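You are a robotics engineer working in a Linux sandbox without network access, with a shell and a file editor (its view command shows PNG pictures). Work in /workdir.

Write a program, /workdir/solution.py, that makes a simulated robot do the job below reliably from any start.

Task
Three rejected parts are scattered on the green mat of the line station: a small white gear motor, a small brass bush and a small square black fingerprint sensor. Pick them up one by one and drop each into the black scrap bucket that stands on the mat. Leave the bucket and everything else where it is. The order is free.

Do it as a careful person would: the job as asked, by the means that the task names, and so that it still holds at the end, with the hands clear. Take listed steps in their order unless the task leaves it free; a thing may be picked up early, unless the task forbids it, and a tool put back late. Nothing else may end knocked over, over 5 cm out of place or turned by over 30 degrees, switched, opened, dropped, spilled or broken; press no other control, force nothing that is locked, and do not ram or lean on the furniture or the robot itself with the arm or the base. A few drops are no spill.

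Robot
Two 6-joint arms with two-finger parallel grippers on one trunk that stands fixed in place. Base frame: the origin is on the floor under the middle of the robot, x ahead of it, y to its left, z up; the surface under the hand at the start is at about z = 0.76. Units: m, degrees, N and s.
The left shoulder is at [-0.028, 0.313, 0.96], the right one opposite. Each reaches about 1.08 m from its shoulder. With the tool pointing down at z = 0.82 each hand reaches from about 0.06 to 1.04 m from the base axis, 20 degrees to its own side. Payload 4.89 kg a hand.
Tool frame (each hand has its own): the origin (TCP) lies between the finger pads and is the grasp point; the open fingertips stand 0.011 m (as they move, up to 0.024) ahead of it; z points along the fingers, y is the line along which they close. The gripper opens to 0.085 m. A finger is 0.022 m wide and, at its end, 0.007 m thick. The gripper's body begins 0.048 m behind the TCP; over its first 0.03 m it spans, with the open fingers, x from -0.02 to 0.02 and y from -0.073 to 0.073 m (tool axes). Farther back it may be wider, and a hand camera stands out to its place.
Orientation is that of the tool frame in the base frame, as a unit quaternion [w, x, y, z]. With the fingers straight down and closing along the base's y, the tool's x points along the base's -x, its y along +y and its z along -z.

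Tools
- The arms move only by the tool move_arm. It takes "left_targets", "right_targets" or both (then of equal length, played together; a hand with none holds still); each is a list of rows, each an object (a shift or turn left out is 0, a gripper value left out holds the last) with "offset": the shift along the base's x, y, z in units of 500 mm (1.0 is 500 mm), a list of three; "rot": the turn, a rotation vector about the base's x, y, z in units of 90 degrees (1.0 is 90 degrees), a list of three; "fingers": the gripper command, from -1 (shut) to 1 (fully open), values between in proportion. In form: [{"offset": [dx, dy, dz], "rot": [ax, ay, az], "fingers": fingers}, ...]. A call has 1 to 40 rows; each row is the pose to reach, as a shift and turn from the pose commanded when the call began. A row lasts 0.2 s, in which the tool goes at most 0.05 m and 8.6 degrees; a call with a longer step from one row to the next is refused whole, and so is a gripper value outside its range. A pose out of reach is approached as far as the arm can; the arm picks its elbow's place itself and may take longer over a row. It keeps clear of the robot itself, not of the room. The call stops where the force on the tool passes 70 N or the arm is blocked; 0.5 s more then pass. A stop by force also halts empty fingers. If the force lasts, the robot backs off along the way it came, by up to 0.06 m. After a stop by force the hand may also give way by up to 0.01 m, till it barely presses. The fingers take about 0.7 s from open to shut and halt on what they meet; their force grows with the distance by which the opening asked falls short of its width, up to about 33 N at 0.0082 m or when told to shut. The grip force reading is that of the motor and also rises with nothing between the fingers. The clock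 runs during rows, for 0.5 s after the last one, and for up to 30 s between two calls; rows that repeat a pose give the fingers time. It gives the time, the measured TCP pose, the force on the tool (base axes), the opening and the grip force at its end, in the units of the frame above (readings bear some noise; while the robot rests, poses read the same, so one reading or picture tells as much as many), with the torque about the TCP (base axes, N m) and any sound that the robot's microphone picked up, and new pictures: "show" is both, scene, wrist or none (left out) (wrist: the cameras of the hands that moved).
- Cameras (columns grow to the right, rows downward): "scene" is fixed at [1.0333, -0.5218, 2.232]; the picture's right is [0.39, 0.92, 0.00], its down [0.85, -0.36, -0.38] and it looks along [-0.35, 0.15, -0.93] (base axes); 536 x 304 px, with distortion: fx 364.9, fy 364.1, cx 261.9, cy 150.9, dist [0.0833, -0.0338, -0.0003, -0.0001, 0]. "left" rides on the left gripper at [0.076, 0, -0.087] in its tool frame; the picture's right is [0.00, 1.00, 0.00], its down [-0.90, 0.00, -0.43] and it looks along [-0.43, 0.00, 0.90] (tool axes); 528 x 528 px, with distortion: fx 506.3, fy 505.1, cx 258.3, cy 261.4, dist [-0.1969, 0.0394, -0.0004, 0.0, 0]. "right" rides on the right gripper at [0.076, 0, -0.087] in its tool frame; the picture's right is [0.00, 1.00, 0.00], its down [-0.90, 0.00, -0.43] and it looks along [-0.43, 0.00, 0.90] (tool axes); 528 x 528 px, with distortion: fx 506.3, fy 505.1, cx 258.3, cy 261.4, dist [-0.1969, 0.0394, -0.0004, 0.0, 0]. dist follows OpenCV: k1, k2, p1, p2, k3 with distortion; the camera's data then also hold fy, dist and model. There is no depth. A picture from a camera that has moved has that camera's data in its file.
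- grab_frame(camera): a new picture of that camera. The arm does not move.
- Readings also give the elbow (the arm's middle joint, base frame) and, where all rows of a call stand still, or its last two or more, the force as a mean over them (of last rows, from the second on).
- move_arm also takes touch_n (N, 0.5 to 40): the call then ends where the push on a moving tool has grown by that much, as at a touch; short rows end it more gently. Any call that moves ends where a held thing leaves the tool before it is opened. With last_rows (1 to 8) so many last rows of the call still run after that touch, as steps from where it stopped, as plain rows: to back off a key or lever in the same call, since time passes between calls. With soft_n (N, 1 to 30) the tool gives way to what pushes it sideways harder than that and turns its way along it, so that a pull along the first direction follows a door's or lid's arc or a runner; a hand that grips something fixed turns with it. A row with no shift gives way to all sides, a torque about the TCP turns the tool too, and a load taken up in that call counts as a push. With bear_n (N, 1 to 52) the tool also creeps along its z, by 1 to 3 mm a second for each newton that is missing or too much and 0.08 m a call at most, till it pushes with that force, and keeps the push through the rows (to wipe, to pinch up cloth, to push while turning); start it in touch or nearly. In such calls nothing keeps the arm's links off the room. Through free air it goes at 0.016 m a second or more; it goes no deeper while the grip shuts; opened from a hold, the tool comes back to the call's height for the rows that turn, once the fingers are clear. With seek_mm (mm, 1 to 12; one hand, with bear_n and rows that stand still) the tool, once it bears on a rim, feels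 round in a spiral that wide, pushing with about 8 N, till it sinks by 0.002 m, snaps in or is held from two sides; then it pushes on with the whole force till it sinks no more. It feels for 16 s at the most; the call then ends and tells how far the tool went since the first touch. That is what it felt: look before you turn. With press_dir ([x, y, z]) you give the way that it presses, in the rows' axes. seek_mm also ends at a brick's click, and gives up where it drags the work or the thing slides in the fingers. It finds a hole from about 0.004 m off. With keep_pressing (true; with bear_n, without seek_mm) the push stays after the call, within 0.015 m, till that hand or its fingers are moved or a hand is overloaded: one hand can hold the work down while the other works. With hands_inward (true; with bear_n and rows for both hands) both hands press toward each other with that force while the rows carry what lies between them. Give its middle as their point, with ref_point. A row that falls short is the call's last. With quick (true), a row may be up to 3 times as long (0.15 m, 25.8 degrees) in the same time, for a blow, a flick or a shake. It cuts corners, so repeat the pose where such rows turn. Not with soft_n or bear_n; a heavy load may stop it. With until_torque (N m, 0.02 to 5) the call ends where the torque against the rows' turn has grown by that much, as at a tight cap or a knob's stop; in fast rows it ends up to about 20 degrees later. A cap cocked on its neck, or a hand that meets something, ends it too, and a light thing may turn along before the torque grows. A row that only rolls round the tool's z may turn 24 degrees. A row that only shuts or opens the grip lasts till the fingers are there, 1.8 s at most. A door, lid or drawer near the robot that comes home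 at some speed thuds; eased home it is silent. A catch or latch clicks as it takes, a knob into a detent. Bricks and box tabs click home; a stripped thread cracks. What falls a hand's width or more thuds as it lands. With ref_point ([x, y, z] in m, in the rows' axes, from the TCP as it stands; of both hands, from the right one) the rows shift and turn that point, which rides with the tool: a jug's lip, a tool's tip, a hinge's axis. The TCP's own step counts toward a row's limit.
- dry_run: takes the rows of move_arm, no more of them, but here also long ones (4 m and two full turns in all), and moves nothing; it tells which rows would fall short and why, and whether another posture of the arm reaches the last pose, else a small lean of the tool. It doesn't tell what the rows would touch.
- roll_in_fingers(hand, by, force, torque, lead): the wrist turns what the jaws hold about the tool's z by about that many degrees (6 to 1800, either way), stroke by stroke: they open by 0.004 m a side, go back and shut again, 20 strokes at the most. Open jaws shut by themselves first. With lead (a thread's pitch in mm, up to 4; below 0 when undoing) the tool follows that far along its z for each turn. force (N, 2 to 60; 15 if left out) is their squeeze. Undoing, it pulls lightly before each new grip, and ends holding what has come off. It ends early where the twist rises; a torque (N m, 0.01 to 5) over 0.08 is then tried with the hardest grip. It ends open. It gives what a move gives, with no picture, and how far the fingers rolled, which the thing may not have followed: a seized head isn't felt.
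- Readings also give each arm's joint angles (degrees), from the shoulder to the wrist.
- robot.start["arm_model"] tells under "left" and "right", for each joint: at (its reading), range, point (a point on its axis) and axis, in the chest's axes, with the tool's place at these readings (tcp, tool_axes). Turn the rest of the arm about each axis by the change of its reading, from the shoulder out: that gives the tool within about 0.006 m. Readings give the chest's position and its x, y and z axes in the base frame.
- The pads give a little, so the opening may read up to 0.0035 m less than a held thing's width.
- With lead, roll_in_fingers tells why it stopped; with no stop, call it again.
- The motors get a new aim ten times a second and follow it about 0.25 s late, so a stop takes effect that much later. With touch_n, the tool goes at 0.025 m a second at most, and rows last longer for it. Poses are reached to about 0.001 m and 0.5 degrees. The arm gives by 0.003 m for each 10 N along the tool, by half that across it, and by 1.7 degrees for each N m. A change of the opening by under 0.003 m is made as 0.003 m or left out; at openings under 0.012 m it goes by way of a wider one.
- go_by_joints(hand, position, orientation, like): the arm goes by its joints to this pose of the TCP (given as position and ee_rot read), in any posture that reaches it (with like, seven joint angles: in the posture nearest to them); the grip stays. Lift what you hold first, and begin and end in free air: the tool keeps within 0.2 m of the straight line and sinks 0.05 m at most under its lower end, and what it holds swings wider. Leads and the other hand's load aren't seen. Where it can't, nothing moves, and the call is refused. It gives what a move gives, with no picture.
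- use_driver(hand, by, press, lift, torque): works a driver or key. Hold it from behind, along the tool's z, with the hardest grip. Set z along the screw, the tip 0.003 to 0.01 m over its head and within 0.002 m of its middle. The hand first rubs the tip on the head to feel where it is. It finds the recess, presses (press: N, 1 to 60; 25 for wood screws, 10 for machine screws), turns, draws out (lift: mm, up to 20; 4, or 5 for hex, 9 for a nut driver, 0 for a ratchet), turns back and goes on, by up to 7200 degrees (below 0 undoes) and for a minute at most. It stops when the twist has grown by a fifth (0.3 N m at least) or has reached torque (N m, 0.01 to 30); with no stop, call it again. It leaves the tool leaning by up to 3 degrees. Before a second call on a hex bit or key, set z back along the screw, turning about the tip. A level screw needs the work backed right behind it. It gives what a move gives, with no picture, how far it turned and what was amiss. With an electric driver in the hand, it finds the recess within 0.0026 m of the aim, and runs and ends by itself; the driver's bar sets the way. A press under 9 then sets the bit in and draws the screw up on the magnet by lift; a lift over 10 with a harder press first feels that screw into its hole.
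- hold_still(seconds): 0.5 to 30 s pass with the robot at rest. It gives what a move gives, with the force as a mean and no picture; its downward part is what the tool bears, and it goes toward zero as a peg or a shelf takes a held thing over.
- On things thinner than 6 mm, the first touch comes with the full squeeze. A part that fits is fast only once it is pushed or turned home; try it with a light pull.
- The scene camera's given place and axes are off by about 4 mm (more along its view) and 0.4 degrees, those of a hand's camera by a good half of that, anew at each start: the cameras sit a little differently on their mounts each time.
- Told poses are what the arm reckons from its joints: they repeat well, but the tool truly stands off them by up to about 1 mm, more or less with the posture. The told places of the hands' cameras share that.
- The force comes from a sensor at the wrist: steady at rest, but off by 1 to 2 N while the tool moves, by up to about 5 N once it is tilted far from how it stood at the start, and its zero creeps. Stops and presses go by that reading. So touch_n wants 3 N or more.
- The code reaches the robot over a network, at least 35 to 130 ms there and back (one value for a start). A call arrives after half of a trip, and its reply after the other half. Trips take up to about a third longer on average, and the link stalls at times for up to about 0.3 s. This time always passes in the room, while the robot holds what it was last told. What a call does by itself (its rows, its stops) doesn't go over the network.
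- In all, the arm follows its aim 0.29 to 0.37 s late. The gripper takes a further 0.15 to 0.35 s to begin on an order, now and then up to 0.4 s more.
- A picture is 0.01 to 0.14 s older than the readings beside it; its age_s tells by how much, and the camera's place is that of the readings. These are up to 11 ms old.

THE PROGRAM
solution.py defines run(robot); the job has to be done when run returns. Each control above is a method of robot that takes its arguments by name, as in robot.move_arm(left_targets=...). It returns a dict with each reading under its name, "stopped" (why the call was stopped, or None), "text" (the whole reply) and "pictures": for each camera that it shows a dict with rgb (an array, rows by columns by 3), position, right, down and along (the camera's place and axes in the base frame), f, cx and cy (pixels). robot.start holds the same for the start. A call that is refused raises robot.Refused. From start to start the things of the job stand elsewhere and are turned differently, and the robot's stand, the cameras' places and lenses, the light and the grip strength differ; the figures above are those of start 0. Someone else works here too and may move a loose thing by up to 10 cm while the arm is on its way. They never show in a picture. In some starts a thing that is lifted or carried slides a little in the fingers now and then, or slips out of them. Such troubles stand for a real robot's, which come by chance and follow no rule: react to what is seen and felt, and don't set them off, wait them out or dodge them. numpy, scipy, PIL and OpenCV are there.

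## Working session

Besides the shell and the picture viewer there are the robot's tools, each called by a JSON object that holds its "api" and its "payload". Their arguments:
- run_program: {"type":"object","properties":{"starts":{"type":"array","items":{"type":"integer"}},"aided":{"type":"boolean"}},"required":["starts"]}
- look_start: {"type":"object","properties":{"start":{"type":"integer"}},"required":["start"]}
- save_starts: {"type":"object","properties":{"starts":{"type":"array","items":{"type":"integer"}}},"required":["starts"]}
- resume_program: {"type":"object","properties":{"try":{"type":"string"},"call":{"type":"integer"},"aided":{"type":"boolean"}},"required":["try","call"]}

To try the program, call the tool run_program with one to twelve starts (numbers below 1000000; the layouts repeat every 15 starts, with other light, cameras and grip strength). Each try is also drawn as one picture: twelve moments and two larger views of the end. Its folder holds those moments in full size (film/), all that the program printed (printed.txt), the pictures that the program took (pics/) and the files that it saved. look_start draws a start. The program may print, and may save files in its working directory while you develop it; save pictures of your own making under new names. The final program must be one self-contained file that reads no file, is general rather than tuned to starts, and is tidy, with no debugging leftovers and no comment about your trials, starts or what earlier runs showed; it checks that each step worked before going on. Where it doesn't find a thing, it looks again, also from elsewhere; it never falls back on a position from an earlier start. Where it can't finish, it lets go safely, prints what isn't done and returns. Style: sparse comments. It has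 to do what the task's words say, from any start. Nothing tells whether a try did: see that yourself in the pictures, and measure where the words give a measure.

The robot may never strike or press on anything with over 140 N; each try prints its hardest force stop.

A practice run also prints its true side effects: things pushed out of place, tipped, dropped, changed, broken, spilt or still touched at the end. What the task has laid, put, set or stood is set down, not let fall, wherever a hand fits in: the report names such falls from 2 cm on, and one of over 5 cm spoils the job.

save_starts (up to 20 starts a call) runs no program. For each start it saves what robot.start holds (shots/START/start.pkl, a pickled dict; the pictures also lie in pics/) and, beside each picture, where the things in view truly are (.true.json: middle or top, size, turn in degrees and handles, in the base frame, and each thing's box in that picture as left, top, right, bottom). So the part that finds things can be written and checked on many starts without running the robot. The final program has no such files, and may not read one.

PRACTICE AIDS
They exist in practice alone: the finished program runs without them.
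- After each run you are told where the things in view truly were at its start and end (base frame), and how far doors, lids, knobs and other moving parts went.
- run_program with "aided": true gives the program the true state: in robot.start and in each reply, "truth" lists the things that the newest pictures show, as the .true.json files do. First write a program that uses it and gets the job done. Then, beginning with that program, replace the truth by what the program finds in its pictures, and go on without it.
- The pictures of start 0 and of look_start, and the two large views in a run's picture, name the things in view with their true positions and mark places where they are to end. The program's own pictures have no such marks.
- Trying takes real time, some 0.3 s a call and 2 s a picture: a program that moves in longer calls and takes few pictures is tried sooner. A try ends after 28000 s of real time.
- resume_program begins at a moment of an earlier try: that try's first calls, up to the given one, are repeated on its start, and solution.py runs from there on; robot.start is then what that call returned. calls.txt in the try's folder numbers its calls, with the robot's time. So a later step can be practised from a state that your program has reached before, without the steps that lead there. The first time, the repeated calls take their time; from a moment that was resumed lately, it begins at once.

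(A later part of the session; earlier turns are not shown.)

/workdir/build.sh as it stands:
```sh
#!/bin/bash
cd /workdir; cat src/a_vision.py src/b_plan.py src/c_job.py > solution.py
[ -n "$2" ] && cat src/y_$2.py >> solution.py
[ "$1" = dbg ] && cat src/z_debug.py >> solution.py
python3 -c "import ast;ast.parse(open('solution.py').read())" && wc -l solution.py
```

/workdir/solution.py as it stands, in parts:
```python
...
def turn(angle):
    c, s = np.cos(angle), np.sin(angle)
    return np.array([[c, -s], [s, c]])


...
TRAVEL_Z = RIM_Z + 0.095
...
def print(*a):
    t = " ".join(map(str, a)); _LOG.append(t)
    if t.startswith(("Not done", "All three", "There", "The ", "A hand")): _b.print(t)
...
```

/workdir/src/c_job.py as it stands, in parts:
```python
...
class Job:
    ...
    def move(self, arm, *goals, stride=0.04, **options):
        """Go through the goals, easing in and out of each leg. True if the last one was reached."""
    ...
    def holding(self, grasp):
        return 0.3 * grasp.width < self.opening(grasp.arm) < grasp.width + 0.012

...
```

```bash
cd /workdir && cat src/c_job.py
```

```text
# ---------------------------------------------------------------- doing

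def finger_command(opening):
    return float(np.clip(2 * opening / FULL_OPENING - 1, -1, 1))


class Job:
    def __init__(self, robot):
        self.robot, self.state = robot, robot.start
        self.left, self.right = self.arms = [Arm(side, robot.start) for side in ("left", "right")]
        self.room = None
        self.todo = [SENSOR, BUSH, MOTOR]
        self.seen = {}
        self.last_place = {}
        self.misses = []
        self.scrap = np.empty((0, 2))
        self.next_viewpoint = 0

    # moving

    def pose(self, arm):
        w, x, y, z = self.state[arm.side + "_ee_rot"]
        axes = Rotation.from_quat([x, y, z, w]).as_matrix()
        position = np.array(self.state[arm.side + "_position"])
        lean = np.cross(-UP, axes[:, 2])
        lean /= np.sinc(np.arccos(np.clip(-axes[2, 2], -1, 1)) / np.pi)
        spin = Rotation.from_rotvec(-lean).apply(-axes[:, 0])
        heading = arm.heading((position - arm.HAND * axes[:, 2])[:2])
        return np.array([*position, *lean[:2], heading + wrap(np.arctan2(spin[1], spin[0]) - heading)])

    def opening(self, arm):
        return self.state[arm.side + "_opening"]

    def partner(self, arm):
        return self.left if arm is self.right else self.right

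    def obstacle(self, arm):
        """The other arm as it stands."""
        return self.partner(arm).bulk(self.pose(self.partner(arm)))

    def resting(self):
        """For each arm, the other one at its rest."""
        return {self.partner(arm): arm.bulk(rest_pose(arm)) for arm in self.arms}

    def command(self, arm, rows, **options):
        """False if the robot refused or stopped the call."""
        try:
            self.state = self.robot.move_arm(**{arm.side + "_targets": rows}, **options)
        except self.robot.Refused as refusal:
            print(f"The robot refused a move: {refusal}")
            return False
        return not self.state["stopped"]

    def set_fingers(self, arm, opening):
        self.command(arm, [{"fingers": finger_command(opening)}])

    def play(self, arm, poses, opening=None, **options):
        """Run through the poses, a row for each."""
        while len(poses):
            start = self.pose(arm)
            count = min(40, 1 + np.sum(np.abs(poses[1:, 5] - start[5]) < 2.0))
            turns = Rotation.from_matrix(tool_axes(poses[:count]) @ tool_axes(start).T).as_rotvec()
            rows = [{"offset": ((pose[:3] - start[:3]) / 0.5).tolist(), "rot": (rot / (np.pi / 2)).tolist()}
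                    for pose, rot in zip(poses, turns)]
            if opening is not None:
                rows[0]["fingers"] = finger_command(opening)
            if not self.command(arm, rows, **options):
                return False
            poses = poses[count:]
        return True

    def move(self, arm, *goals, stride=0.04, **options):
        """Go through the goals, easing in and out of each leg. True if the last one was reached."""
        poses, start = [], self.pose(arm)
        for goal in goals:
            count = int(np.ceil(steps_between(start, goal, stride, 8)))
            speeds = np.array([1 / 3, 2 / 3] + [1] * (count - 2) + [2 / 3, 1 / 3] if count > 1 else [1])
            poses += [start + t * (goal - start) for t in np.cumsum(speeds) / speeds.sum()]
            start = goal
        return self.play(arm, np.array(poses + [start]), **options) and self.is_at(arm, start)

    def is_at(self, arm, pose, shift=0.004, degrees=2):
        return steps_between(self.pose(arm), pose, shift, degrees) < 1

    def route(self, arm, goal):
        """Goals that lead up past the bucket's rim and over to the goal, or None if there is no clear way."""
        pose, other = self.pose(arm), self.obstacle(arm)
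        lift = []
        if pose[2] < TRAVEL_Z - 0.01:
            top = plan_lift(self.room, arm, pose, other, limit=np.inf)[0]
            pose = raised(pose) if top is None else top
            lift = [pose]
        inward = arm.base[:2] + ([0.42, -0.3] if arm is self.left else [0.42, 0])
        middle = make_pose(inward, TRAVEL_Z + 0.03, (pose[5] + goal[5]) / 2)
        ways = [(0, [goal]), (2, [middle, goal])]
        way = cheapest(ways, lambda goals: self.room.risk(arm, along(pose, *goals)[1:], FULL_OPENING, other))[0]
        return way and lift + way

    def travel(self, arm, goal, **options):
        if self.is_at(arm, goal):
            return True
        goals = self.route(arm, goal)
        return goals is not None and self.move(arm, *goals, **options)

    def park(self, arm):
        return self.travel(arm, rest_pose(arm), opening=FULL_OPENING)

    # looking

    def photograph(self, camera):
        return View(self.robot.grab_frame(camera=camera), camera)

    def note(self, *views):
        """Record the parts that these views show, each from the nearest camera; return their names."""
        parts = [part for view in views for part in find_parts(view, self.room.bench)]
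        parts = {part.name: part for part in sorted(parts, key=lambda part: -part.distance)}
        self.seen.update(parts)
        return set(parts)

    def look(self, arm):
        """Find the bucket anew with all three cameras, and return this hand's view."""
        views = [self.photograph(camera) for camera in (arm.side, self.partner(arm).side, "scene")]
        bucket = find_bucket(views, self.room.bench, self.room.bucket)
        if bucket is not None:
            moved = np.linalg.norm(bucket - self.room.bucket) > 0.015
            self.room.bucket = bucket if moved else (2 * self.room.bucket + bucket) / 3
        return views[0]

    def survey(self):
        """Find the bench, the tray and the bucket from high over the front of the bench."""
        views = [View(self.robot.start, arm.side) for arm in self.arms]
        for x, y in ((0.33, -0.62), (0.27, -0.5), (0.42, -0.72)):
            for arm, xy in ((self.right, (x, y)), (self.left, (x + 0.03, -0.1))):
                self.move(arm, make_pose(xy, 1.26, 0), opening=FULL_OPENING)
            views += [self.photograph(arm.side) for arm in self.arms]
            bench = find_bench(views)
            bucket = bench and find_bucket(views + [self.photograph("scene")], bench)
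            if bucket is not None:
                self.room = Room(bench, find_tray(views, bench), bucket)
                self.note(*views)
                return True
        return False

    def look_from(self, xy, z, yaw):
        """The view of whichever hand gets there best, or None."""
        options = []
        for arm in self.arms:
            heading = arm.heading(xy)
            away = np.linalg.norm(self.pose(arm)[:2] - xy)
            for twist in (0, 0.8, -0.8):
                for lean in (0, 15):
                    pose = make_pose(xy, z, heading, np.radians(lean))
                    pose[5] = heading + wrap(yaw + twist - heading)
                    options.append((abs(twist) + lean / 15 + away, (arm, pose)))
        others = self.resting()
        best = cheapest(options, lambda o: self.room.risk(o[0], o[1][None], FULL_OPENING, others[o[0]]))[0]
        if best and self.park(self.partner(best[0])) and self.travel(*best, opening=FULL_OPENING):
            return self.look(best[0])
        return None

    def viewpoints(self, near):
        """Places and headings for the camera: first by that place, then on round the bucket and over all the mat."""
        bench, bucket = self.room.bench, self.room.bucket
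        if near is not None:
            angle = np.arctan2(*(bucket - near)[::-1])
            back = max(0.05, 0.18 - np.linalg.norm(bucket - near))
            yield near - turn(angle) @ [back, 0], TRAVEL_Z, angle
        tour = [(bucket + turn(a) @ [0.21, 0], TRAVEL_Z + 0.03, a + np.pi) for a in np.radians([-90, -30, 30, 90, 150, -150])]
        tour += [(bench.world((0.06, v)), 1.24, 0.0) for v in (-0.88, -0.52, -0.16)]
        tour += [(bench.world((0.36, v)), TRAVEL_Z, 0.0) for v in (-0.14, -0.4, -0.64, -0.88)]
        tour += [(bench.world((0.05, v)), TRAVEL_Z, 0.0) for v in (-0.95, -0.7, -0.42, -0.15)]
        for _ in tour:
            self.next_viewpoint += 1
            yield tour[(self.next_viewpoint - 1) % len(tour)]

    def search(self, name):
        views = (self.look_from(*viewpoint) for viewpoint in self.viewpoints(self.last_place.get(name)))
        return any(name in self.note(view) for view in views if view)

    def new_scrap(self):
        """Look into the bucket. True if something lies there that did not before."""
        heading = self.right.heading(self.room.bucket)
        view = self.look_from(self.room.bucket - turn(heading) @ [0.02, 0], TRAVEL_Z, heading)
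        if view is None:
            return False
        before, self.scrap = self.scrap, bucket_contents(view, self.room.bucket)
        return np.sum(np.all(cdist(self.scrap, before) > 0.008, axis=1)) >= 25

    # handling

    def plan(self, name, current=None):
        """A grasp unlike those that failed, and like the current one if that still does."""
        def unlike(a, b):
            return np.linalg.norm(a[3:5] - b[3:5]) + abs(a[5] - b[5])

        def bias(arm, pose):
            cost = sum(1.5 * max(0, 1 - unlike(pose, miss.low) / 0.6) for miss in self.misses
                       if miss.arm is arm and np.linalg.norm(miss.low[:2] - pose[:2]) < 0.04)
            if current:
                cost += min(3 * unlike(pose, current.low), 1.5) if arm is current.arm else 2
            return cost

        return plan_grasp(self.room, self.seen[name], self.resting(), bias)

    def can_cut_across(self, grasp):
        """Whether the hand is near enough to go straight to its place over the part."""
        def risk(start):
            path = along(start, grasp.hover, shift=0.03)[1:]
            return self.room.risk(grasp.arm, path, FULL_OPENING, self.obstacle(grasp.arm))

        near = any(self.is_at(grasp.arm, pose, 0.11, 30) for pose in (grasp.top, grasp.hover))
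        return near and risk(self.pose(grasp.arm)) < min(risk(grasp.top) + 1, BLOCKED)

    def approach(self, name):
        """Bring a hand over the part, planning anew after each look. Returns the grasp that a close look confirms."""
        grasp, close = None, False
        for _ in range(8):
            grasp = self.plan(name, grasp)
            if grasp is None:
                print(f"There is no clear way to the {name} where it was seen.")
                return None
            arm = grasp.arm
            if close and self.is_at(arm, grasp.hover, 0.015, 12):
                return grasp
            if not self.park(self.partner(arm)):
                break
            close = self.can_cut_across(grasp)
            go, goal = (self.move, grasp.hover) if close else (self.travel, grasp.top)
            if not go(arm, goal, opening=FULL_OPENING) or (name not in self.note(self.look(arm)) and close):
                break
        self.misses.append(grasp)
        return None

    def holding(self, grasp):
        return 0.3 * grasp.width < self.opening(grasp.arm) < grasp.width + 0.012

    def take(self, grasp, part):
        """Feel down to the mat round the part, grip it and lift it."""
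        arm = grasp.arm
        self.set_fingers(arm, grasp.opening)
        if not self.move(arm, grasp.hover, backed(grasp.low, 0.032), stride=0.025):
            return False
        spot = part.xy + grid(-0.014, 0.014, -0.014, 0.014, 0.001)
        if self.photograph(arm.side).sample(spot, PART_Z).green.mean() > 0.96:
            print(f"The {part.name} no longer lies where it was seen.")
            return False
        self.move(arm, backed(grasp.low, -0.006), stride=0.003, touch_n=4)
        pose = self.pose(arm)
        if abs(pose[2] - grasp.low[2]) > 0.007:
            return False
        swing = max(0, tip_depth(pose, grasp.width) - tip_depth(pose, grasp.opening))
        self.move(arm, shifted(pose, (swing + 0.002) * UP))
        self.set_fingers(arm, 0)
        return self.holding(grasp) and self.move(arm, grasp.hover, stride=0.02) and self.holding(grasp)

    def carry(self, grasp):
        """Bring the part into the bucket's mouth."""
        arm = grasp.arm
        self.move(arm, grasp.top, stride=0.03)
        for _ in range(4):
            aim = self.room.bucket
            goal = plan_drop(self.room, arm, raised(self.pose(arm)), self.obstacle(arm))[0]
            if goal is None or not self.holding(grasp):
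                return False
            if self.travel(arm, raised(goal), stride=0.03):
                self.look(arm)
                if np.linalg.norm(self.room.bucket - aim) < 0.015 and self.move(arm, goal, stride=0.02, touch_n=8):
                    return self.holding(grasp)
        return False

    def put_back(self, grasp):
        """Set the held part down by where it lay, or failing that on whatever is under the hand."""
        arm = grasp.arm
        if self.travel(arm, grasp.top):
            self.move(arm, grasp.hover)
        pose = self.pose(arm)
        self.move(arm, shifted(pose, (grasp.low[2] - pose[2]) * UP), stride=0.005, touch_n=5)
        self.set_fingers(arm, grasp.opening)
        self.move(arm, pose)

    def fetch(self, name):
        """One try at getting the part into the bucket."""
        grasp = self.approach(name)
        part = self.seen.pop(name)
        if grasp is None:
            self.last_place.pop(name, None)
            return False
        arm = grasp.arm
        self.last_place[name] = part.xy
        lifted = self.take(grasp, part)
        if lifted and self.carry(grasp):
            self.set_fingers(arm, FULL_OPENING)
            landed = "thud" in self.state["text"]
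            return self.new_scrap() or landed
        if lifted and not self.holding(grasp):
            print(f"The {name} slipped out of the fingers.")
            self.last_place[name] = place = self.pose(arm)[:2]
            return np.linalg.norm(place - self.room.bucket) < RIM_RADIUS + 0.03 and self.new_scrap()
        self.misses.append(grasp)
        if self.holding(grasp):
            self.put_back(grasp)
        else:
            self.set_fingers(arm, grasp.opening)
            self.move(arm, grasp.hover, stride=0.02)
        return False

    def clear_away(self, name):
        for _ in range(4):
            if name not in self.seen and not self.search(name):
                return name in self.last_place and self.new_scrap()
            if self.fetch(name):
                return True
        return False

    def work(self):
        if not self.survey():
            print("Not done: the bench and its scrap bucket were not found.")
            return
        for _ in range(3):
            self.todo = [name for name in self.todo if not self.clear_away(name)]
        if not all([self.park(arm) for arm in self.arms]):
            print("A hand could not be brought to its rest.")
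        print("Not done: " + ", ".join(self.todo) if self.todo else "All three parts are in the scrap bucket.")


def run(robot):
    Job(robot).work()
```

```bash
cd /workdir && ./build.sh dbg && cat dev/verify.py && awk 'length>120 {print FILENAME": "FNR": "length}' src/a_vision.py src/b_plan.py src/c_job.py; python3 -m pyflakes --version 2>/dev/null
```

```text
953 solution.py
import sys,glob,pickle,numpy as np
for run in sorted(sum([glob.glob('runs/'+a) for a in sys.argv[1:]],[])):
    T=pickle.load(open(run+'/frames.pkl','rb'))[-1][3]; b=np.array(T['scrap bin']['centre'][:2])
    d=[(np.linalg.norm(T[n]['centre'][:2]-b),T[n]['centre'][2]) for n in ('gear motor','brass bush','fingerprint sensor')]
    print(run[5:],'OK ' if all(r<.095 and z<.82 for r,z in d) else 'BAD',np.round(d,3).tolist())
src/c_job.py: 170: 126
```

{"api": "run_program", "payload": {"starts": [132,133,134], "aided": true}}

```text
start 132: the program ran to its end; ended at 127 s after 85 calls; force stops 0; side effects: none; picture: runs/017_start132/film.png
truly, at the start (base frame, m): gear motor middle [0.649, -0.16, 0.771], turned -4.0 degrees; scrap bin middle [0.654, -0.483, 0.895], turned -136.0 degrees; brass bush middle [0.414, -0.331, 0.768], turned -98.0 degrees; fingerprint sensor middle [0.441, -0.745, 0.766], turned 130.0 degrees
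truly, at the end (base frame, m): gear motor middle [0.612, -0.488, 0.775], turned 44.0 degrees; scrap bin middle [0.654, -0.483, 0.895], turned -136.0 degrees; brass bush middle [0.674, -0.553, 0.775], turned 23.0 degrees; fingerprint sensor middle [0.661, -0.486, 0.77], turned 121.0 degrees
All three parts are in the scrap bucket.
fetch failed: 0 other stops: 0

start 133: the program ran to its end; ended at 145 s after 89 calls; force stops 0; side effects: none; picture: runs/017_start133/film.png
truly, at the start (base frame, m): gear motor middle [0.377, -0.051, 0.771], turned 15.0 degrees; scrap bin middle [0.509, -0.26, 0.895], turned -69.0 degrees; brass bush middle [0.611, -0.003, 0.768], turned -69.0 degrees; fingerprint sensor middle [0.63, -0.449, 0.766], turned 29.0 degrees
truly, at the end (base frame, m): gear motor middle [0.484, -0.227, 0.775], turned -71.0 degrees; scrap bin middle [0.509, -0.26, 0.895], turned -69.0 degrees; brass bush middle [0.578, -0.301, 0.775], turned 162.0 degrees; fingerprint sensor middle [0.457, -0.196, 0.77], turned 94.0 degrees
All three parts are in the scrap bucket.
fetch failed: 0 other stops: 0

start 134: the program ran to its end; ended at 171 s after 108 calls; force stops 0; side effects: none; picture: runs/017_start134/film.png
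truly, at the start (base frame, m): gear motor middle [0.405, -0.182, 0.771], turned 9.0 degrees; scrap bin middle [0.541, -0.441, 0.895], turned -91.0 degrees; brass bush middle [0.466, -0.052, 0.768], turned -160.0 degrees; fingerprint sensor middle [0.392, -0.524, 0.766], turned -84.0 degrees
truly, at the end (base frame, m): gear motor middle [0.553, -0.394, 0.775], turned -25.0 degrees; scrap bin middle [0.541, -0.441, 0.895], turned -91.0 degrees; brass bush middle [0.539, -0.44, 0.772], turned 148.0 degrees; fingerprint sensor middle [0.509, -0.471, 0.77], turned -58.0 degrees
All three parts are in the scrap bucket.
fetch failed: 1 other stops: 1
```

```bash
cd /workdir && python3 dev/verify.py '017_*'; cat runs/017_start134/printed.txt | head -60; cat src/z_debug.py
```

```text
017_start132 OK  [[0.042, 0.775], [0.073, 0.775], [0.008, 0.77]]
017_start133 OK  [[0.041, 0.775], [0.08, 0.775], [0.082, 0.77]]
017_start134 OK  [[0.049, 0.775], [0.002, 0.772], [0.044, 0.77]]
All three parts are in the scrap bucket.
fetch failed: 1 other stops: 1


import pickle as _pk, time as _time
_run = run
import builtins as _b
_LOG = []
def print(*a):
    t = " ".join(map(str, a)); _LOG.append(t)
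    if t.startswith(("Not done", "All three", "There", "The ", "A hand")): _b.print(t)
class _Spy:
    def __init__(s, r):
        s.r = r; s.start = r.start; s.Refused = r.Refused; s.frames = []; s.truth = {}; s.t = 0; s.state = r.start
        s._see(r.start)
    def _see(s, o):
        for t in o.get("truth") or []:
            old = s.truth.get(t["name"])
            if old and (np.linalg.norm(np.subtract(old["centre"], t["centre"])) > .003):
                print(f"   TRUTH t={s.t} {t['name']} {old['centre']} -> {t['centre']} tilt {t['tilt']}")
            s.truth[t["name"]] = t
        for c, p in (o.get("pictures") or {}).items():
            q = dict(p); q["rgb"] = cv2.imencode(".png", p["rgb"])[1]
            s.frames.append((s.t, c, q, dict(s.truth), {k: v for k, v in s.state.items() if k.endswith(("position", "rot", "opening"))}))
    def __getattr__(s, n):
        f = getattr(s.r, n)
        def g(**k):
            o = f(**k)
            if "time_s" in o: s.t = o["time_s"]
            if n != "grab_frame":
                s.state = o
                h = "left" if "left_targets" in k else "right"
                extra = {a: b for a, b in o.items() if "sound" in a or "heard" in a}
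                print(f" t={s.t} {n} {h} rows={len(k.get(h + '_targets', []))} {o.get(h + '_position')} open={o.get(h + '_opening')} F={o.get(h + '_ft_force')} {extra or ''} {('STOP ' + o['stopped'][:110]) if o.get('stopped') else ''}")
                known = ("left", "right", "time_s", "chest", "stopped in")
                for l in o["text"].split("\n"):
                    if not l.startswith(known): print("   TEXT", l[:200])
            s._see(o)
            return o
        return g
def _trace(cls, name, show=lambda r: r):
    f = getattr(cls, name)
    def g(self, *a, **k):
        r = f(self, *a, **k)
        print(f"{name}({a[0] if a and isinstance(a[0], str) else ''}) -> {show(self, r)}")
        return r
    setattr(cls, name, g)
def _err(job, name, xy):
    t = job.robot.truth.get(name)
    return f"{np.round(xy, 3)}" + (f" err {np.round((xy - t['centre'][:2]) * 1000)}" if t else "")
_trace(Job, "look", lambda j, r: f"#{len(j.robot.frames) - 3} bucket {_err(j, 'scrap bin', j.room.bucket)}")
_trace(Job, "note", lambda j, r: "; ".join(f"{n} {_err(j, n, j.seen[n].xy)} a{np.degrees(j.seen[n].angle):.0f} c{len(j.seen[n].clutter)}" for n in r))
_trace(Job, "plan", lambda j, g: g and f"{g.arm.side} {np.round(g.low[:3], 3)} yaw {np.degrees(g.low[5]):.0f} lean {np.degrees(turn(-g.low[5]) @ g.low[3:5]).round()} w {g.width}")
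_trace(Job, "survey", lambda j, r: r and f"{j.room.bench.origin.round(3)} {np.degrees(j.room.bench.angle):.1f} {_err(j, 'scrap bin', j.room.bucket)}")
_trace(Job, "new_scrap", lambda j, r: f"{r} {len(j.scrap)}")
for _n in ("take", "carry", "fetch", "search", "put_back"): _trace(Job, _n, lambda j, r: r)
_fb = find_bucket
def find_bucket(*a):
    r = _fb(*a)
    if r is None: print("   bucket not seen")
    return r
def run(robot):
    spy = _Spy(robot)
    try: _run(spy)
    finally:
        _pk.dump(spy.frames, open("frames.pkl", "wb")); open("log.txt", "w").write("\n".join(_LOG))
        _b.print("fetch failed:", sum(l.startswith("fetch") and l.endswith("False") for l in _LOG), "other stops:", sum("STOP" in l and "as much as" not in l for l in _LOG))
```

View /workdir/runs/017_start134/film.png

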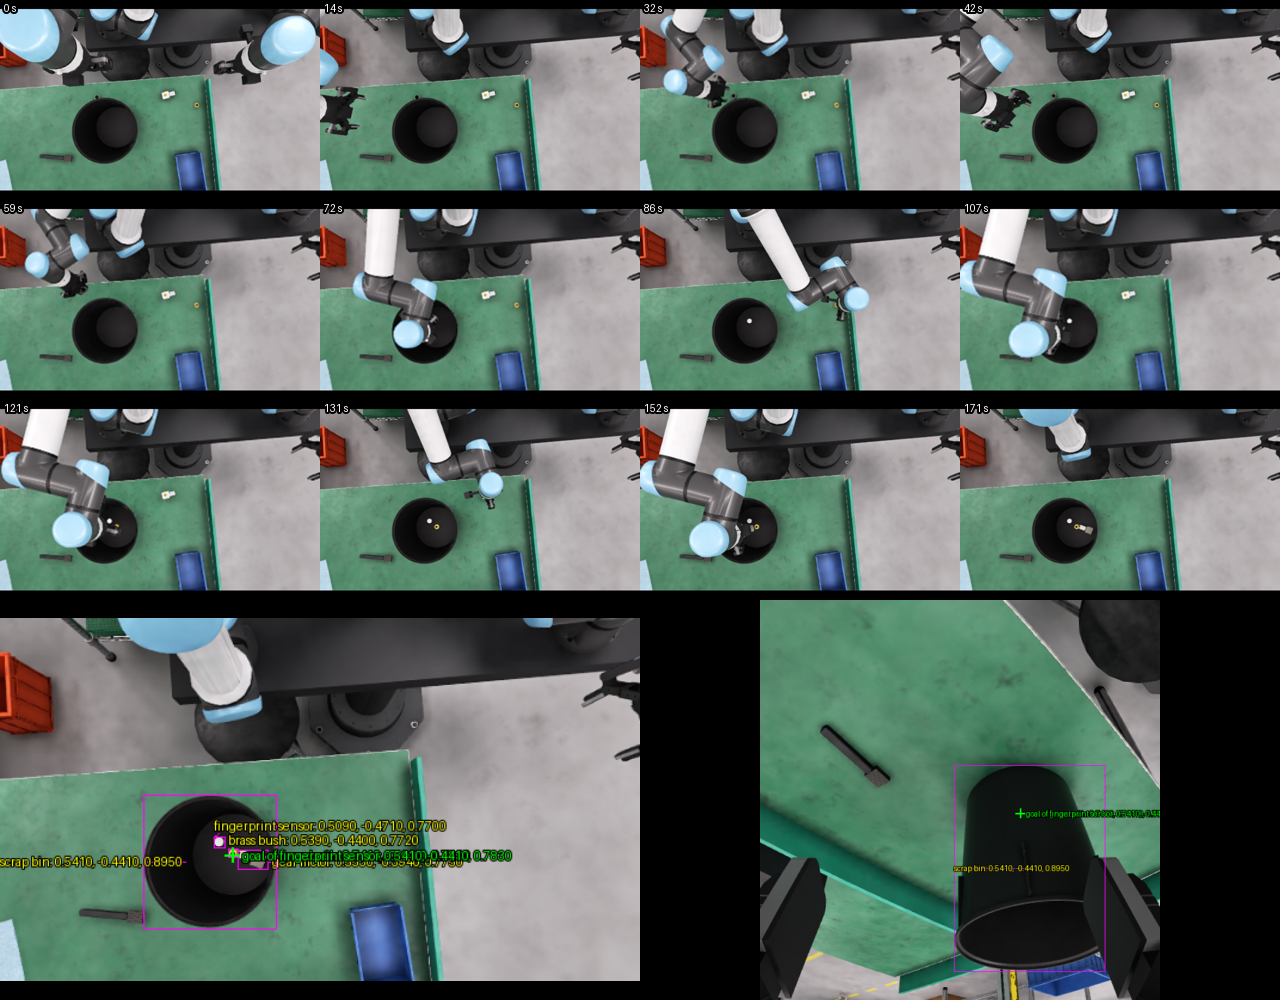

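```bash
cd /workdir && head -70 runs/017_start134/log.txt | cut -c1-230
```

```text
 t=2.6 move_arm right rows=9 [0.3303, -0.6204, 1.26] open=0.0853 F=[-0.6, 0.3, 0.1]  
 t=4.6 move_arm left rows=6 [0.3596, -0.1001, 1.2603] open=0.0853 F=[-0.2, 0.9, -0.1]  
note() -> fingerprint sensor [ 0.391 -0.524] err [-1.  0.] a0 c0; brass bush [ 0.465 -0.052] err [-1.  0.] a0 c0; gear motor [ 0.405 -0.182] err [0. 0.] a279 c0
survey() -> [ 0.321 -0.004] 0.0 [ 0.542 -0.439] err [1. 2.]
plan(fingerprint sensor) -> right [ 0.39  -0.527  0.784] yaw 75 lean [ -0. -16.] w 0.021
 t=9.9 move_arm left rows=12 [0.3804, 0.2001, 1.1998] open=0.0853 F=[-1.0, -1.4, 0.0]  
 t=13.2 move_arm right rows=13 [0.4598, -0.6318, 1.1244] open=0.0853 F=[-0.4, 0.7, 0.5]  
look() -> #6 bucket [ 0.541 -0.439] err [0. 2.]
note() -> fingerprint sensor [ 0.392 -0.524] err [0. 0.] a0 c0
plan(fingerprint sensor) -> right [ 0.391 -0.527  0.784] yaw 75 lean [ -0. -16.] w 0.021
 t=17.1 move_arm right rows=10 [0.3847, -0.5537, 0.8801] open=0.0853 F=[0.1, 0.7, 0.5]  
look() -> #9 bucket [ 0.54  -0.439] err [-1.  2.]
note() -> fingerprint sensor [ 0.393 -0.524] err [1. 0.] a0 c0
plan(fingerprint sensor) -> right [ 0.392 -0.527  0.784] yaw 75 lean [  0. -16.] w 0.021
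 t=19.7 move_arm right rows=1 [0.3848, -0.5537, 0.8802] open=0.0428 F=[0.0, 0.8, 0.4]  
 t=21.9 move_arm right rows=7 [0.3888, -0.5354, 0.8154] open=0.0428 F=[0.3, 0.5, 0.5]  
 t=25.5 move_arm right rows=16 [0.392, -0.5273, 0.7843] open=0.0428 F=[0.2, 0.7, 1.1]  STOP stopped in row 14 (right hand): the force on the tool changed by as much as was asked; the commanded pose now 
 t=26.6 move_arm right rows=2 [0.392, -0.5268, 0.7884] open=0.0428 F=[0.0, 0.3, 0.4]  
 t=28.2 move_arm right rows=1 [0.392, -0.5268, 0.7884] open=0.0228 F=[0.2, 0.1, 0.4]  
 t=30.1 move_arm right rows=8 [0.3845, -0.5524, 0.8739] open=0.0 F=[0.6, 0.7, 0.2]  STOP stopped in row 7 (right hand): the held thing left the tool; the commanded pose is now the measured one
   TRUTH t=30.1 fingerprint sensor [0.393, -0.524, 0.766] -> [0.384, -0.539, 0.766] tilt 0
take() -> False
 t=32.1 move_arm right rows=1 [0.3844, -0.5525, 0.8741] open=0.0428 F=[0.4, 0.8, 0.1]  
 t=33.2 move_arm right rows=2 [0.384, -0.5533, 0.8804] open=0.0428 F=[0.3, 0.3, -0.1]  
fetch(fingerprint sensor) -> False
 t=37.6 move_arm right rows=18 [0.35, -0.5488, 1.1247] open=0.0853 F=[0.0, -0.3, 0.5]  
look() -> #13 bucket [ 0.54  -0.439] err [-1.  2.]
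note() -> fingerprint sensor [ 0.383 -0.539] err [-1. -0.] a0 c0
search(fingerprint sensor) -> True
plan(fingerprint sensor) -> right [ 0.381 -0.542  0.784] yaw 45 lean [ -0. -16.] w 0.021
 t=41.2 move_arm right rows=7 [0.4709, -0.5687, 1.1247] open=0.0853 F=[-0.2, 0.5, 0.2]  
look() -> #16 bucket [ 0.54  -0.439] err [-1.  2.]
note() -> 
plan(fingerprint sensor) -> right [ 0.381 -0.542  0.784] yaw 45 lean [ -0. -16.] w 0.021
 t=44.8 move_arm right rows=10 [0.3608, -0.5611, 0.8805] open=0.0853 F=[-0.2, 0.4, 1.0]  
look() -> #19 bucket [ 0.539 -0.439] err [-2.  2.]
note() -> fingerprint sensor [ 0.385 -0.539] err [1. 0.] a0 c0
plan(fingerprint sensor) -> right [ 0.382 -0.542  0.784] yaw 45 lean [ -0. -16.] w 0.021
 t=47.5 move_arm right rows=1 [0.3609, -0.5611, 0.8806] open=0.0432 F=[-0.2, 0.4, 0.9]  
 t=49.7 move_arm right rows=7 [0.3759, -0.5478, 0.8154] open=0.0432 F=[-0.4, 1.0, 1.1]  
 t=53.3 move_arm right rows=16 [0.3822, -0.542, 0.7844] open=0.0432 F=[-0.5, 0.7, 1.3]  STOP stopped in row 14 (right hand): the force on the tool changed by as much as was asked; the commanded pose now 
 t=54.4 move_arm right rows=2 [0.3821, -0.542, 0.7885] open=0.0432 F=[0.1, 0.8, 0.5]  
 t=56.7 move_arm right rows=1 [0.3821, -0.5421, 0.7885] open=0.0224 F=[-0.3, 0.7, 0.2]  
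 t=59.1 move_arm right rows=8 [0.3624, -0.5607, 0.88] open=0.0224 F=[-0.2, 0.6, 0.4]  
   TRUTH t=59.1 fingerprint sensor [0.384, -0.54, 0.766] -> [0.365, -0.558, 0.858] tilt 0
take() -> True
 t=62.3 move_arm right rows=12 [0.4723, -0.568, 1.1251] open=0.0224 F=[-0.6, 1.1, -0.1]  
   TRUTH t=62.3 fingerprint sensor [0.365, -0.558, 0.858] -> [0.475, -0.566, 1.103] tilt 0
 t=64.7 move_arm right rows=8 [0.54, -0.439, 1.125] open=0.0224 F=[-0.9, -0.1, -0.2]  
   TRUTH t=64.7 fingerprint sensor [0.475, -0.566, 1.103] -> [0.538, -0.441, 1.102] tilt 16
look() -> #23 bucket [ 0.539 -0.439] err [-2.  2.]
 t=71.8 move_arm right rows=11 [0.539, -0.4395, 0.9797] open=0.0224 F=[-0.6, 0.1, 0.3]  
   TRUTH t=71.8 fingerprint sensor [0.538, -0.441, 1.103] -> [0.537, -0.442, 0.957] tilt 16
carry() -> True
 t=73.8 move_arm right rows=1 [0.5388, -0.4394, 0.9799] open=0.0847 F=[-0.4, 0.3, -0.2] {'heard': 'thud'} 
   TEXT heard: thud
   TRUTH t=73.8 fingerprint sensor [0.537, -0.442, 0.957] -> [0.509, -0.471, 0.77] tilt 180
 t=78.0 move_arm right rows=17 [0.5204, -0.4325, 1.1249] open=0.0847 F=[-0.6, -0.2, 0.4]  
look() -> #26 bucket [ 0.539 -0.439] err [-2.  2.]
new_scrap() -> True 428
fetch(fingerprint sensor) -> True
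plan(brass bush) -> right [ 0.465 -0.052  0.782] yaw 75 lean [0. 0.] w 0.021
 t=82.4 move_arm right rows=15 [0.5088, -0.0285, 1.1254] open=0.0847 F=[-0.2, -0.1, 0.2]  
look() -> #29 bucket [ 0.539 -0.439] err [-2.  2.]
note() -> brass bush [ 0.466 -0.053] err [-0. -1.] a0 c0
plan(brass bush) -> right [ 0.466 -0.053  0.782] yaw 75 lean [0. 0.] w 0.021
 t=85.9 move_arm right rows=10 [0.4668, -0.0534, 0.882] open=0.0847 F=[-0.2, 0.5, 0.8]  
look() -> #32 bucket [ 0.539 -0.439] err [-2.  2.]
note() -> brass bush [ 0.466 -0.052] err [-0.  0.] a0 c0
plan(brass bush) -> right [ 0.466 -0.052  0.782] yaw 75 lean [0. 0.] w 0.021
```

```bash
cd /workdir && cp -r src src_v3 && python3 - <<'E'
p='src/c_job.py'; s=open(p).read()
a='''        tour = [(bucket + turn(a) @ [0.21, 0], TRAVEL_Z + 0.03, a + np.pi) for a in np.radians([-90, -30, 30, 90, 150, -150])]
'''
b='''        angles = np.radians([-90, -30, 30, 90, 150, -150])
        tour = [(bucket + turn(a) @ [0.21, 0], TRAVEL_Z + 0.03, a + np.pi) for a in angles]
'''
assert a in s; s=s.replace(a,b)
a='''        return self.holding(grasp) and self.move(arm, grasp.hover, stride=0.02) and self.holding(grasp)
'''
b='''        if not self.holding(grasp):
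            print(f"The fingers did not get hold of the {part.name}.")
            return False
        lifted = self.move(arm, grasp.hover, stride=0.02)
        if not self.holding(grasp):
            print(f"The {part.name} slipped out of the fingers as it was lifted.")
            return False
        return lifted
'''
assert a in s; s=s.replace(a,b)
open(p,'w').write(s)
E
./build.sh && awk 'length>120' solution.py; grep -nE "open\(|pickle|truth|import|TODO|debug|start [0-9]" solution.py
python3 - <<'E'
import ast,collections,re
src=open('/workdir/solution.py').read(); t=ast.parse(src)
names=set()
for n in ast.walk(t):
    if isinstance(n,(ast.FunctionDef,ast.ClassDef)): names.add(n.name)
    elif isinstance(n,ast.Name) and isinstance(n.ctx,ast.Store): names.add(n.id)
    elif isinstance(n,ast.Attribute) and isinstance(n.ctx,ast.Store): names.add(n.attr)
    elif isinstance(n,ast.arg): names.add(n.arg)
print('used once:',[n for n in names if len(re.findall(r'\b'+n+r'\b',src))<2])
for f in ast.walk(t):
    if isinstance(f,ast.FunctionDef):
        st={n.id for n in ast.walk(f) if isinstance(n,ast.Name) and isinstance(n.ctx,ast.Store)}|{a.arg for a in f.args.args}
        ld={n.id for n in ast.walk(f) if isinstance(n,ast.Name) and isinstance(n.ctx,ast.Load)}
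        u=st-ld-{'_','self'}
        if u: print(f.name,u)
E
grep -n "#" solution.py
```

```text
896 solution.py
2:from collections import namedtuple
4:import cv2
5:import numpy as np
6:from scipy.spatial.distance import cdist
7:from scipy.spatial.transform import Rotation
used once: ['run']
22:# ---------------------------------------------------------------- seeing
53:            # The open fingers cover the lower corners.
227:    # The second mask frees a part whose outline runs into the bucket, the cloth, a shadow or a glare.
260:# ---------------------------------------------------------------- planning
261:# A pose is [x, y, z, lean about x, lean about y, yaw]; all zero angles mean fingers straight down.
397:    # Boxes in the bench's frame: three walls, two posts, the rail with its sheets and the lamp.
475:    # The jaws pull the gearbox straight if they meet it askew.
485:    # Rolls are given by how far they lift one fingertip off the mat.
562:# ---------------------------------------------------------------- doing
580:    # moving
669:    # looking
751:    # handling
```

{"api": "run_program", "payload": {"starts": [1005,1006,1007,1008,1009,1010,1011,1012,1013,1014,1015,1016]}}

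```text
start 1005: the program ran to its end; ended at 137 s after 85 calls; force stops 0; side effects: none; picture: runs/018_start1005/film.png
truly, at the start (base frame, m): gear motor middle [0.573, -0.024, 0.771], turned 173.0 degrees; scrap bin middle [0.786, -0.401, 0.895], turned 80.0 degrees; brass bush middle [0.471, -0.403, 0.768], turned -132.0 degrees; fingerprint sensor middle [0.605, -0.629, 0.766], turned -73.0 degrees
truly, at the end (base frame, m): gear motor middle [0.82, -0.406, 0.775], turned -26.0 degrees; scrap bin middle [0.786, -0.401, 0.895], turned 80.0 degrees; brass bush middle [0.77, -0.424, 0.772], turned 87.0 degrees; fingerprint sensor middle [0.765, -0.477, 0.77], turned -61.0 degrees
All three parts are in the scrap bucket.

start 1006: the program ran to its end; ended at 139 s after 87 calls; force stops 0; side effects: none; picture: runs/018_start1006/film.png
truly, at the start (base frame, m): gear motor middle [0.499, 0.0, 0.771], turned 92.0 degrees; scrap bin middle [0.494, -0.28, 0.895], turned -85.0 degrees; brass bush middle [0.332, -0.132, 0.768], turned -121.0 degrees; fingerprint sensor middle [0.391, -0.466, 0.766], turned -141.0 degrees
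truly, at the end (base frame, m): gear motor middle [0.488, -0.25, 0.78], turned 112.0 degrees; scrap bin middle [0.494, -0.28, 0.895], turned -85.0 degrees; fingerprint sensor middle [0.533, -0.336, 0.77], turned -176.0 degrees
All three parts are in the scrap bucket.

start 1007: the program ran to its end; ended at 154 s after 104 calls; force stops 0; side effects: none; picture: runs/018_start1007/film.png
truly, at the start (base frame, m): gear motor middle [0.369, -0.08, 0.771], turned -117.0 degrees; scrap bin middle [0.467, -0.379, 0.895], turned -8.0 degrees; brass bush middle [0.354, -0.175, 0.768], turned 115.0 degrees; fingerprint sensor middle [0.443, -0.737, 0.766], turned 147.0 degrees
truly, at the end (base frame, m): gear motor middle [0.487, -0.395, 0.775], turned -109.0 degrees; scrap bin middle [0.467, -0.379, 0.895], turned -7.0 degrees; brass bush middle [0.415, -0.428, 0.772], turned -157.0 degrees; fingerprint sensor middle [0.534, -0.409, 0.77], turned 160.0 degrees
The fingerprint sensor no longer lies where it was seen.
All three parts are in the scrap bucket.

start 1008: the program ran to its end; ended at 189 s after 127 calls; force stops 0; side effects: none; picture: runs/018_start1008/film.png
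truly, at the start (base frame, m): gear motor middle [0.524, -0.278, 0.771], turned -157.0 degrees; scrap bin middle [0.622, -0.462, 0.895], turned -94.0 degrees; brass bush middle [0.35, -0.33, 0.768], turned -19.0 degrees; fingerprint sensor middle [0.424, -0.741, 0.766], turned 119.0 degrees
truly, at the end (base frame, m): gear motor middle [0.571, -0.475, 0.775], turned 107.0 degrees; scrap bin middle [0.622, -0.462, 0.895], turned -94.0 degrees; brass bush middle [0.563, -0.507, 0.772], turned 27.0 degrees; fingerprint sensor middle [0.66, -0.438, 0.77], turned 164.0 degrees
The fingerprint sensor slipped out of the fingers.
The brass bush slipped out of the fingers.
All three parts are in the scrap bucket.

start 1009: the program ran to its end; ended at 127 s after 85 calls; force stops 0; side effects: none; picture: runs/018_start1009/film.png
truly, at the start (base frame, m): gear motor middle [0.436, -0.212, 0.771], turned -151.0 degrees; scrap bin middle [0.642, -0.493, 0.895], turned -176.0 degrees; brass bush middle [0.642, -0.255, 0.768], turned 142.0 degrees; fingerprint sensor middle [0.367, -0.728, 0.766], turned 62.0 degrees
truly, at the end (base frame, m): gear motor middle [0.663, -0.468, 0.775], turned -110.0 degrees; scrap bin middle [0.642, -0.493, 0.895], turned -176.0 degrees; brass bush middle [0.63, -0.572, 0.775], turned -2.0 degrees; fingerprint sensor middle [0.694, -0.455, 0.77], turned -77.0 degrees
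All three parts are in the scrap bucket.

start 1010: the program ran to its end; ended at 145 s after 88 calls; force stops 0; side effects: none; picture: runs/018_start1010/film.png
truly, at the start (base frame, m): gear motor middle [0.768, -0.216, 0.771], turned -38.0 degrees; scrap bin middle [0.549, -0.38, 0.895], turned 97.0 degrees; brass bush middle [0.429, -0.165, 0.768], turned 116.0 degrees; fingerprint sensor middle [0.434, -0.648, 0.766], turned 88.0 degrees
truly, at the end (base frame, m): gear motor middle [0.548, -0.439, 0.78], turned -72.0 degrees; scrap bin middle [0.549, -0.38, 0.895], turned 97.0 degrees; brass bush middle [0.6, -0.348, 0.775], turned 148.0 degrees; fingerprint sensor middle [0.486, -0.421, 0.77], turned -139.0 degrees
All three parts are in the scrap bucket.

start 1011: the program ran to its end; ended at 161 s after 108 calls; force stops 0; side effects: none; picture: runs/018_start1011/film.png
truly, at the start (base frame, m): gear motor middle [0.389, -0.1, 0.771], turned 177.0 degrees; scrap bin middle [0.613, -0.403, 0.895], turned 96.0 degrees; brass bush middle [0.384, -0.191, 0.768], turned -15.0 degrees; fingerprint sensor middle [0.353, -0.888, 0.766], turned -127.0 degrees
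truly, at the end (base frame, m): gear motor middle [0.602, -0.354, 0.78], turned -84.0 degrees; scrap bin middle [0.613, -0.403, 0.895], turned 96.0 degrees; brass bush middle [0.618, -0.407, 0.772], turned -12.0 degrees; fingerprint sensor middle [0.578, -0.336, 0.776], turned 143.0 degrees
The fingerprint sensor no longer lies where it was seen.
All three parts are in the scrap bucket.

start 1012: the program ran to its end; ended at 134 s after 85 calls; force stops 0; side effects: none; picture: runs/018_start1012/film.png
truly, at the start (base frame, m): gear motor middle [0.427, -0.01, 0.771], turned -24.0 degrees; scrap bin middle [0.627, -0.453, 0.895], turned 106.0 degrees; brass bush middle [0.495, -0.134, 0.768], turned 39.0 degrees; fingerprint sensor middle [0.35, -0.616, 0.766], turned -80.0 degrees
truly, at the end (base frame, m): gear motor middle [0.66, -0.479, 0.775], turned -132.0 degrees; scrap bin middle [0.627, -0.453, 0.895], turned 106.0 degrees; brass bush middle [0.568, -0.458, 0.775], turned -163.0 degrees; fingerprint sensor middle [0.557, -0.418, 0.77], turned -29.0 degrees
All three parts are in the scrap bucket.

start 1013: the program ran to its end; ended at 150 s after 102 calls; force stops 0; side effects: none; picture: runs/018_start1013/film.png
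truly, at the start (base frame, m): gear motor middle [0.723, -0.47, 0.771], turned -129.0 degrees; scrap bin middle [0.425, -0.535, 0.895], turned -86.0 degrees; brass bush middle [0.454, -0.165, 0.768], turned 9.0 degrees; fingerprint sensor middle [0.594, -0.811, 0.766], turned -113.0 degrees
truly, at the end (base frame, m): gear motor middle [0.414, -0.558, 0.775], turned -130.0 degrees; scrap bin middle [0.425, -0.535, 0.895], turned -86.0 degrees; brass bush middle [0.375, -0.583, 0.772], turned -114.0 degrees; fingerprint sensor middle [0.461, -0.51, 0.77], turned 146.0 degrees
The brass bush no longer lies where it was seen.
All three parts are in the scrap bucket.

start 1014: the program ran to its end; ended at 134 s after 89 calls; force stops 0; side effects: none; picture: runs/018_start1014/film.png
truly, at the start (base frame, m): gear motor middle [0.562, -0.279, 0.771], turned -79.0 degrees; scrap bin middle [0.671, -0.476, 0.895], turned 70.0 degrees; brass bush middle [0.591, -0.139, 0.768], turned -127.0 degrees; fingerprint sensor middle [0.405, -0.916, 0.766], turned -120.0 degrees
truly, at the end (base frame, m): gear motor middle [0.66, -0.462, 0.775], turned 109.0 degrees; scrap bin middle [0.671, -0.476, 0.895], turned 70.0 degrees; fingerprint sensor middle [0.741, -0.438, 0.77], turned 15.0 degrees
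All three parts are in the scrap bucket.

start 1015: the program ran to its end; ended at 128 s after 85 calls; force stops 0; side effects: none; picture: runs/018_start1015/film.png
truly, at the start (base frame, m): gear motor middle [0.565, -0.352, 0.771], turned 42.0 degrees; scrap bin middle [0.755, -0.471, 0.895], turned -171.0 degrees; brass bush middle [0.715, -0.304, 0.768], turned -178.0 degrees; fingerprint sensor middle [0.419, -0.725, 0.766], turned -121.0 degrees
truly, at the end (base frame, m): gear motor middle [0.739, -0.526, 0.775], turned 170.0 degrees; scrap bin middle [0.755, -0.471, 0.895], turned -171.0 degrees; fingerprint sensor middle [0.806, -0.484, 0.77], turned -77.0 degrees
All three parts are in the scrap bucket.

start 1016: the program ran to its end; ended at 130 s after 85 calls; force stops 0; side effects: none; picture: runs/018_start1016/film.png
truly, at the start (base frame, m): gear motor middle [0.546, -0.019, 0.771], turned 157.0 degrees; scrap bin middle [0.725, -0.338, 0.895], turned -82.0 degrees; brass bush middle [0.441, -0.114, 0.768], turned -48.0 degrees; fingerprint sensor middle [0.639, -0.721, 0.766], turned 38.0 degrees
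truly, at the end (base frame, m): gear motor middle [0.709, -0.297, 0.775], turned 13.0 degrees; scrap bin middle [0.725, -0.338, 0.895], turned -82.0 degrees; brass bush middle [0.652, -0.371, 0.772], turned 126.0 degrees; fingerprint sensor middle [0.732, -0.421, 0.77], turned 147.0 degrees
All three parts are in the scrap bucket.
```

```bash
cd /workdir && cat > dev/lastlook.py <<'E'
import sys,glob,json,numpy as np,cv2
out=[]
for r in sorted(sum([glob.glob('runs/'+a) for a in sys.argv[2:]],[])):
    ps=sorted(glob.glob(r+'/pics/*.png'))
    ps=[p for p in ps if not p.endswith('true.png')]
    # last look = last three pictures; first of them is the looking hand
    p=ps[-3]
    im=cv2.imread(p); im=(255*(im/255.)**0.75).astype(np.uint8)
    im=cv2.resize(im,(420,420),interpolation=cv2.INTER_AREA)
    cv2.putText(im,r.split('start')[-1]+' '+p.split('/')[-1],(5,20),0,0.6,(0,255,255),2); out.append(im)
n=min(3,len(out))
while len(out)%n: out.append(np.zeros_like(out[0]))
cv2.imwrite(sys.argv[1],np.vstack([np.hstack(out[i:i+n]) for i in range(0,len(out),n)]))
E
ls runs/018_start1006/pics | tail -8; python3 dev/lastlook.py dev/last018.png '018_start1006' '018_start1014' '018_start1015'
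```

```text
093_scene.json
093_scene.png
100_right.json
100_right.png
101_left.json
101_left.png
102_scene.json
102_scene.png
```

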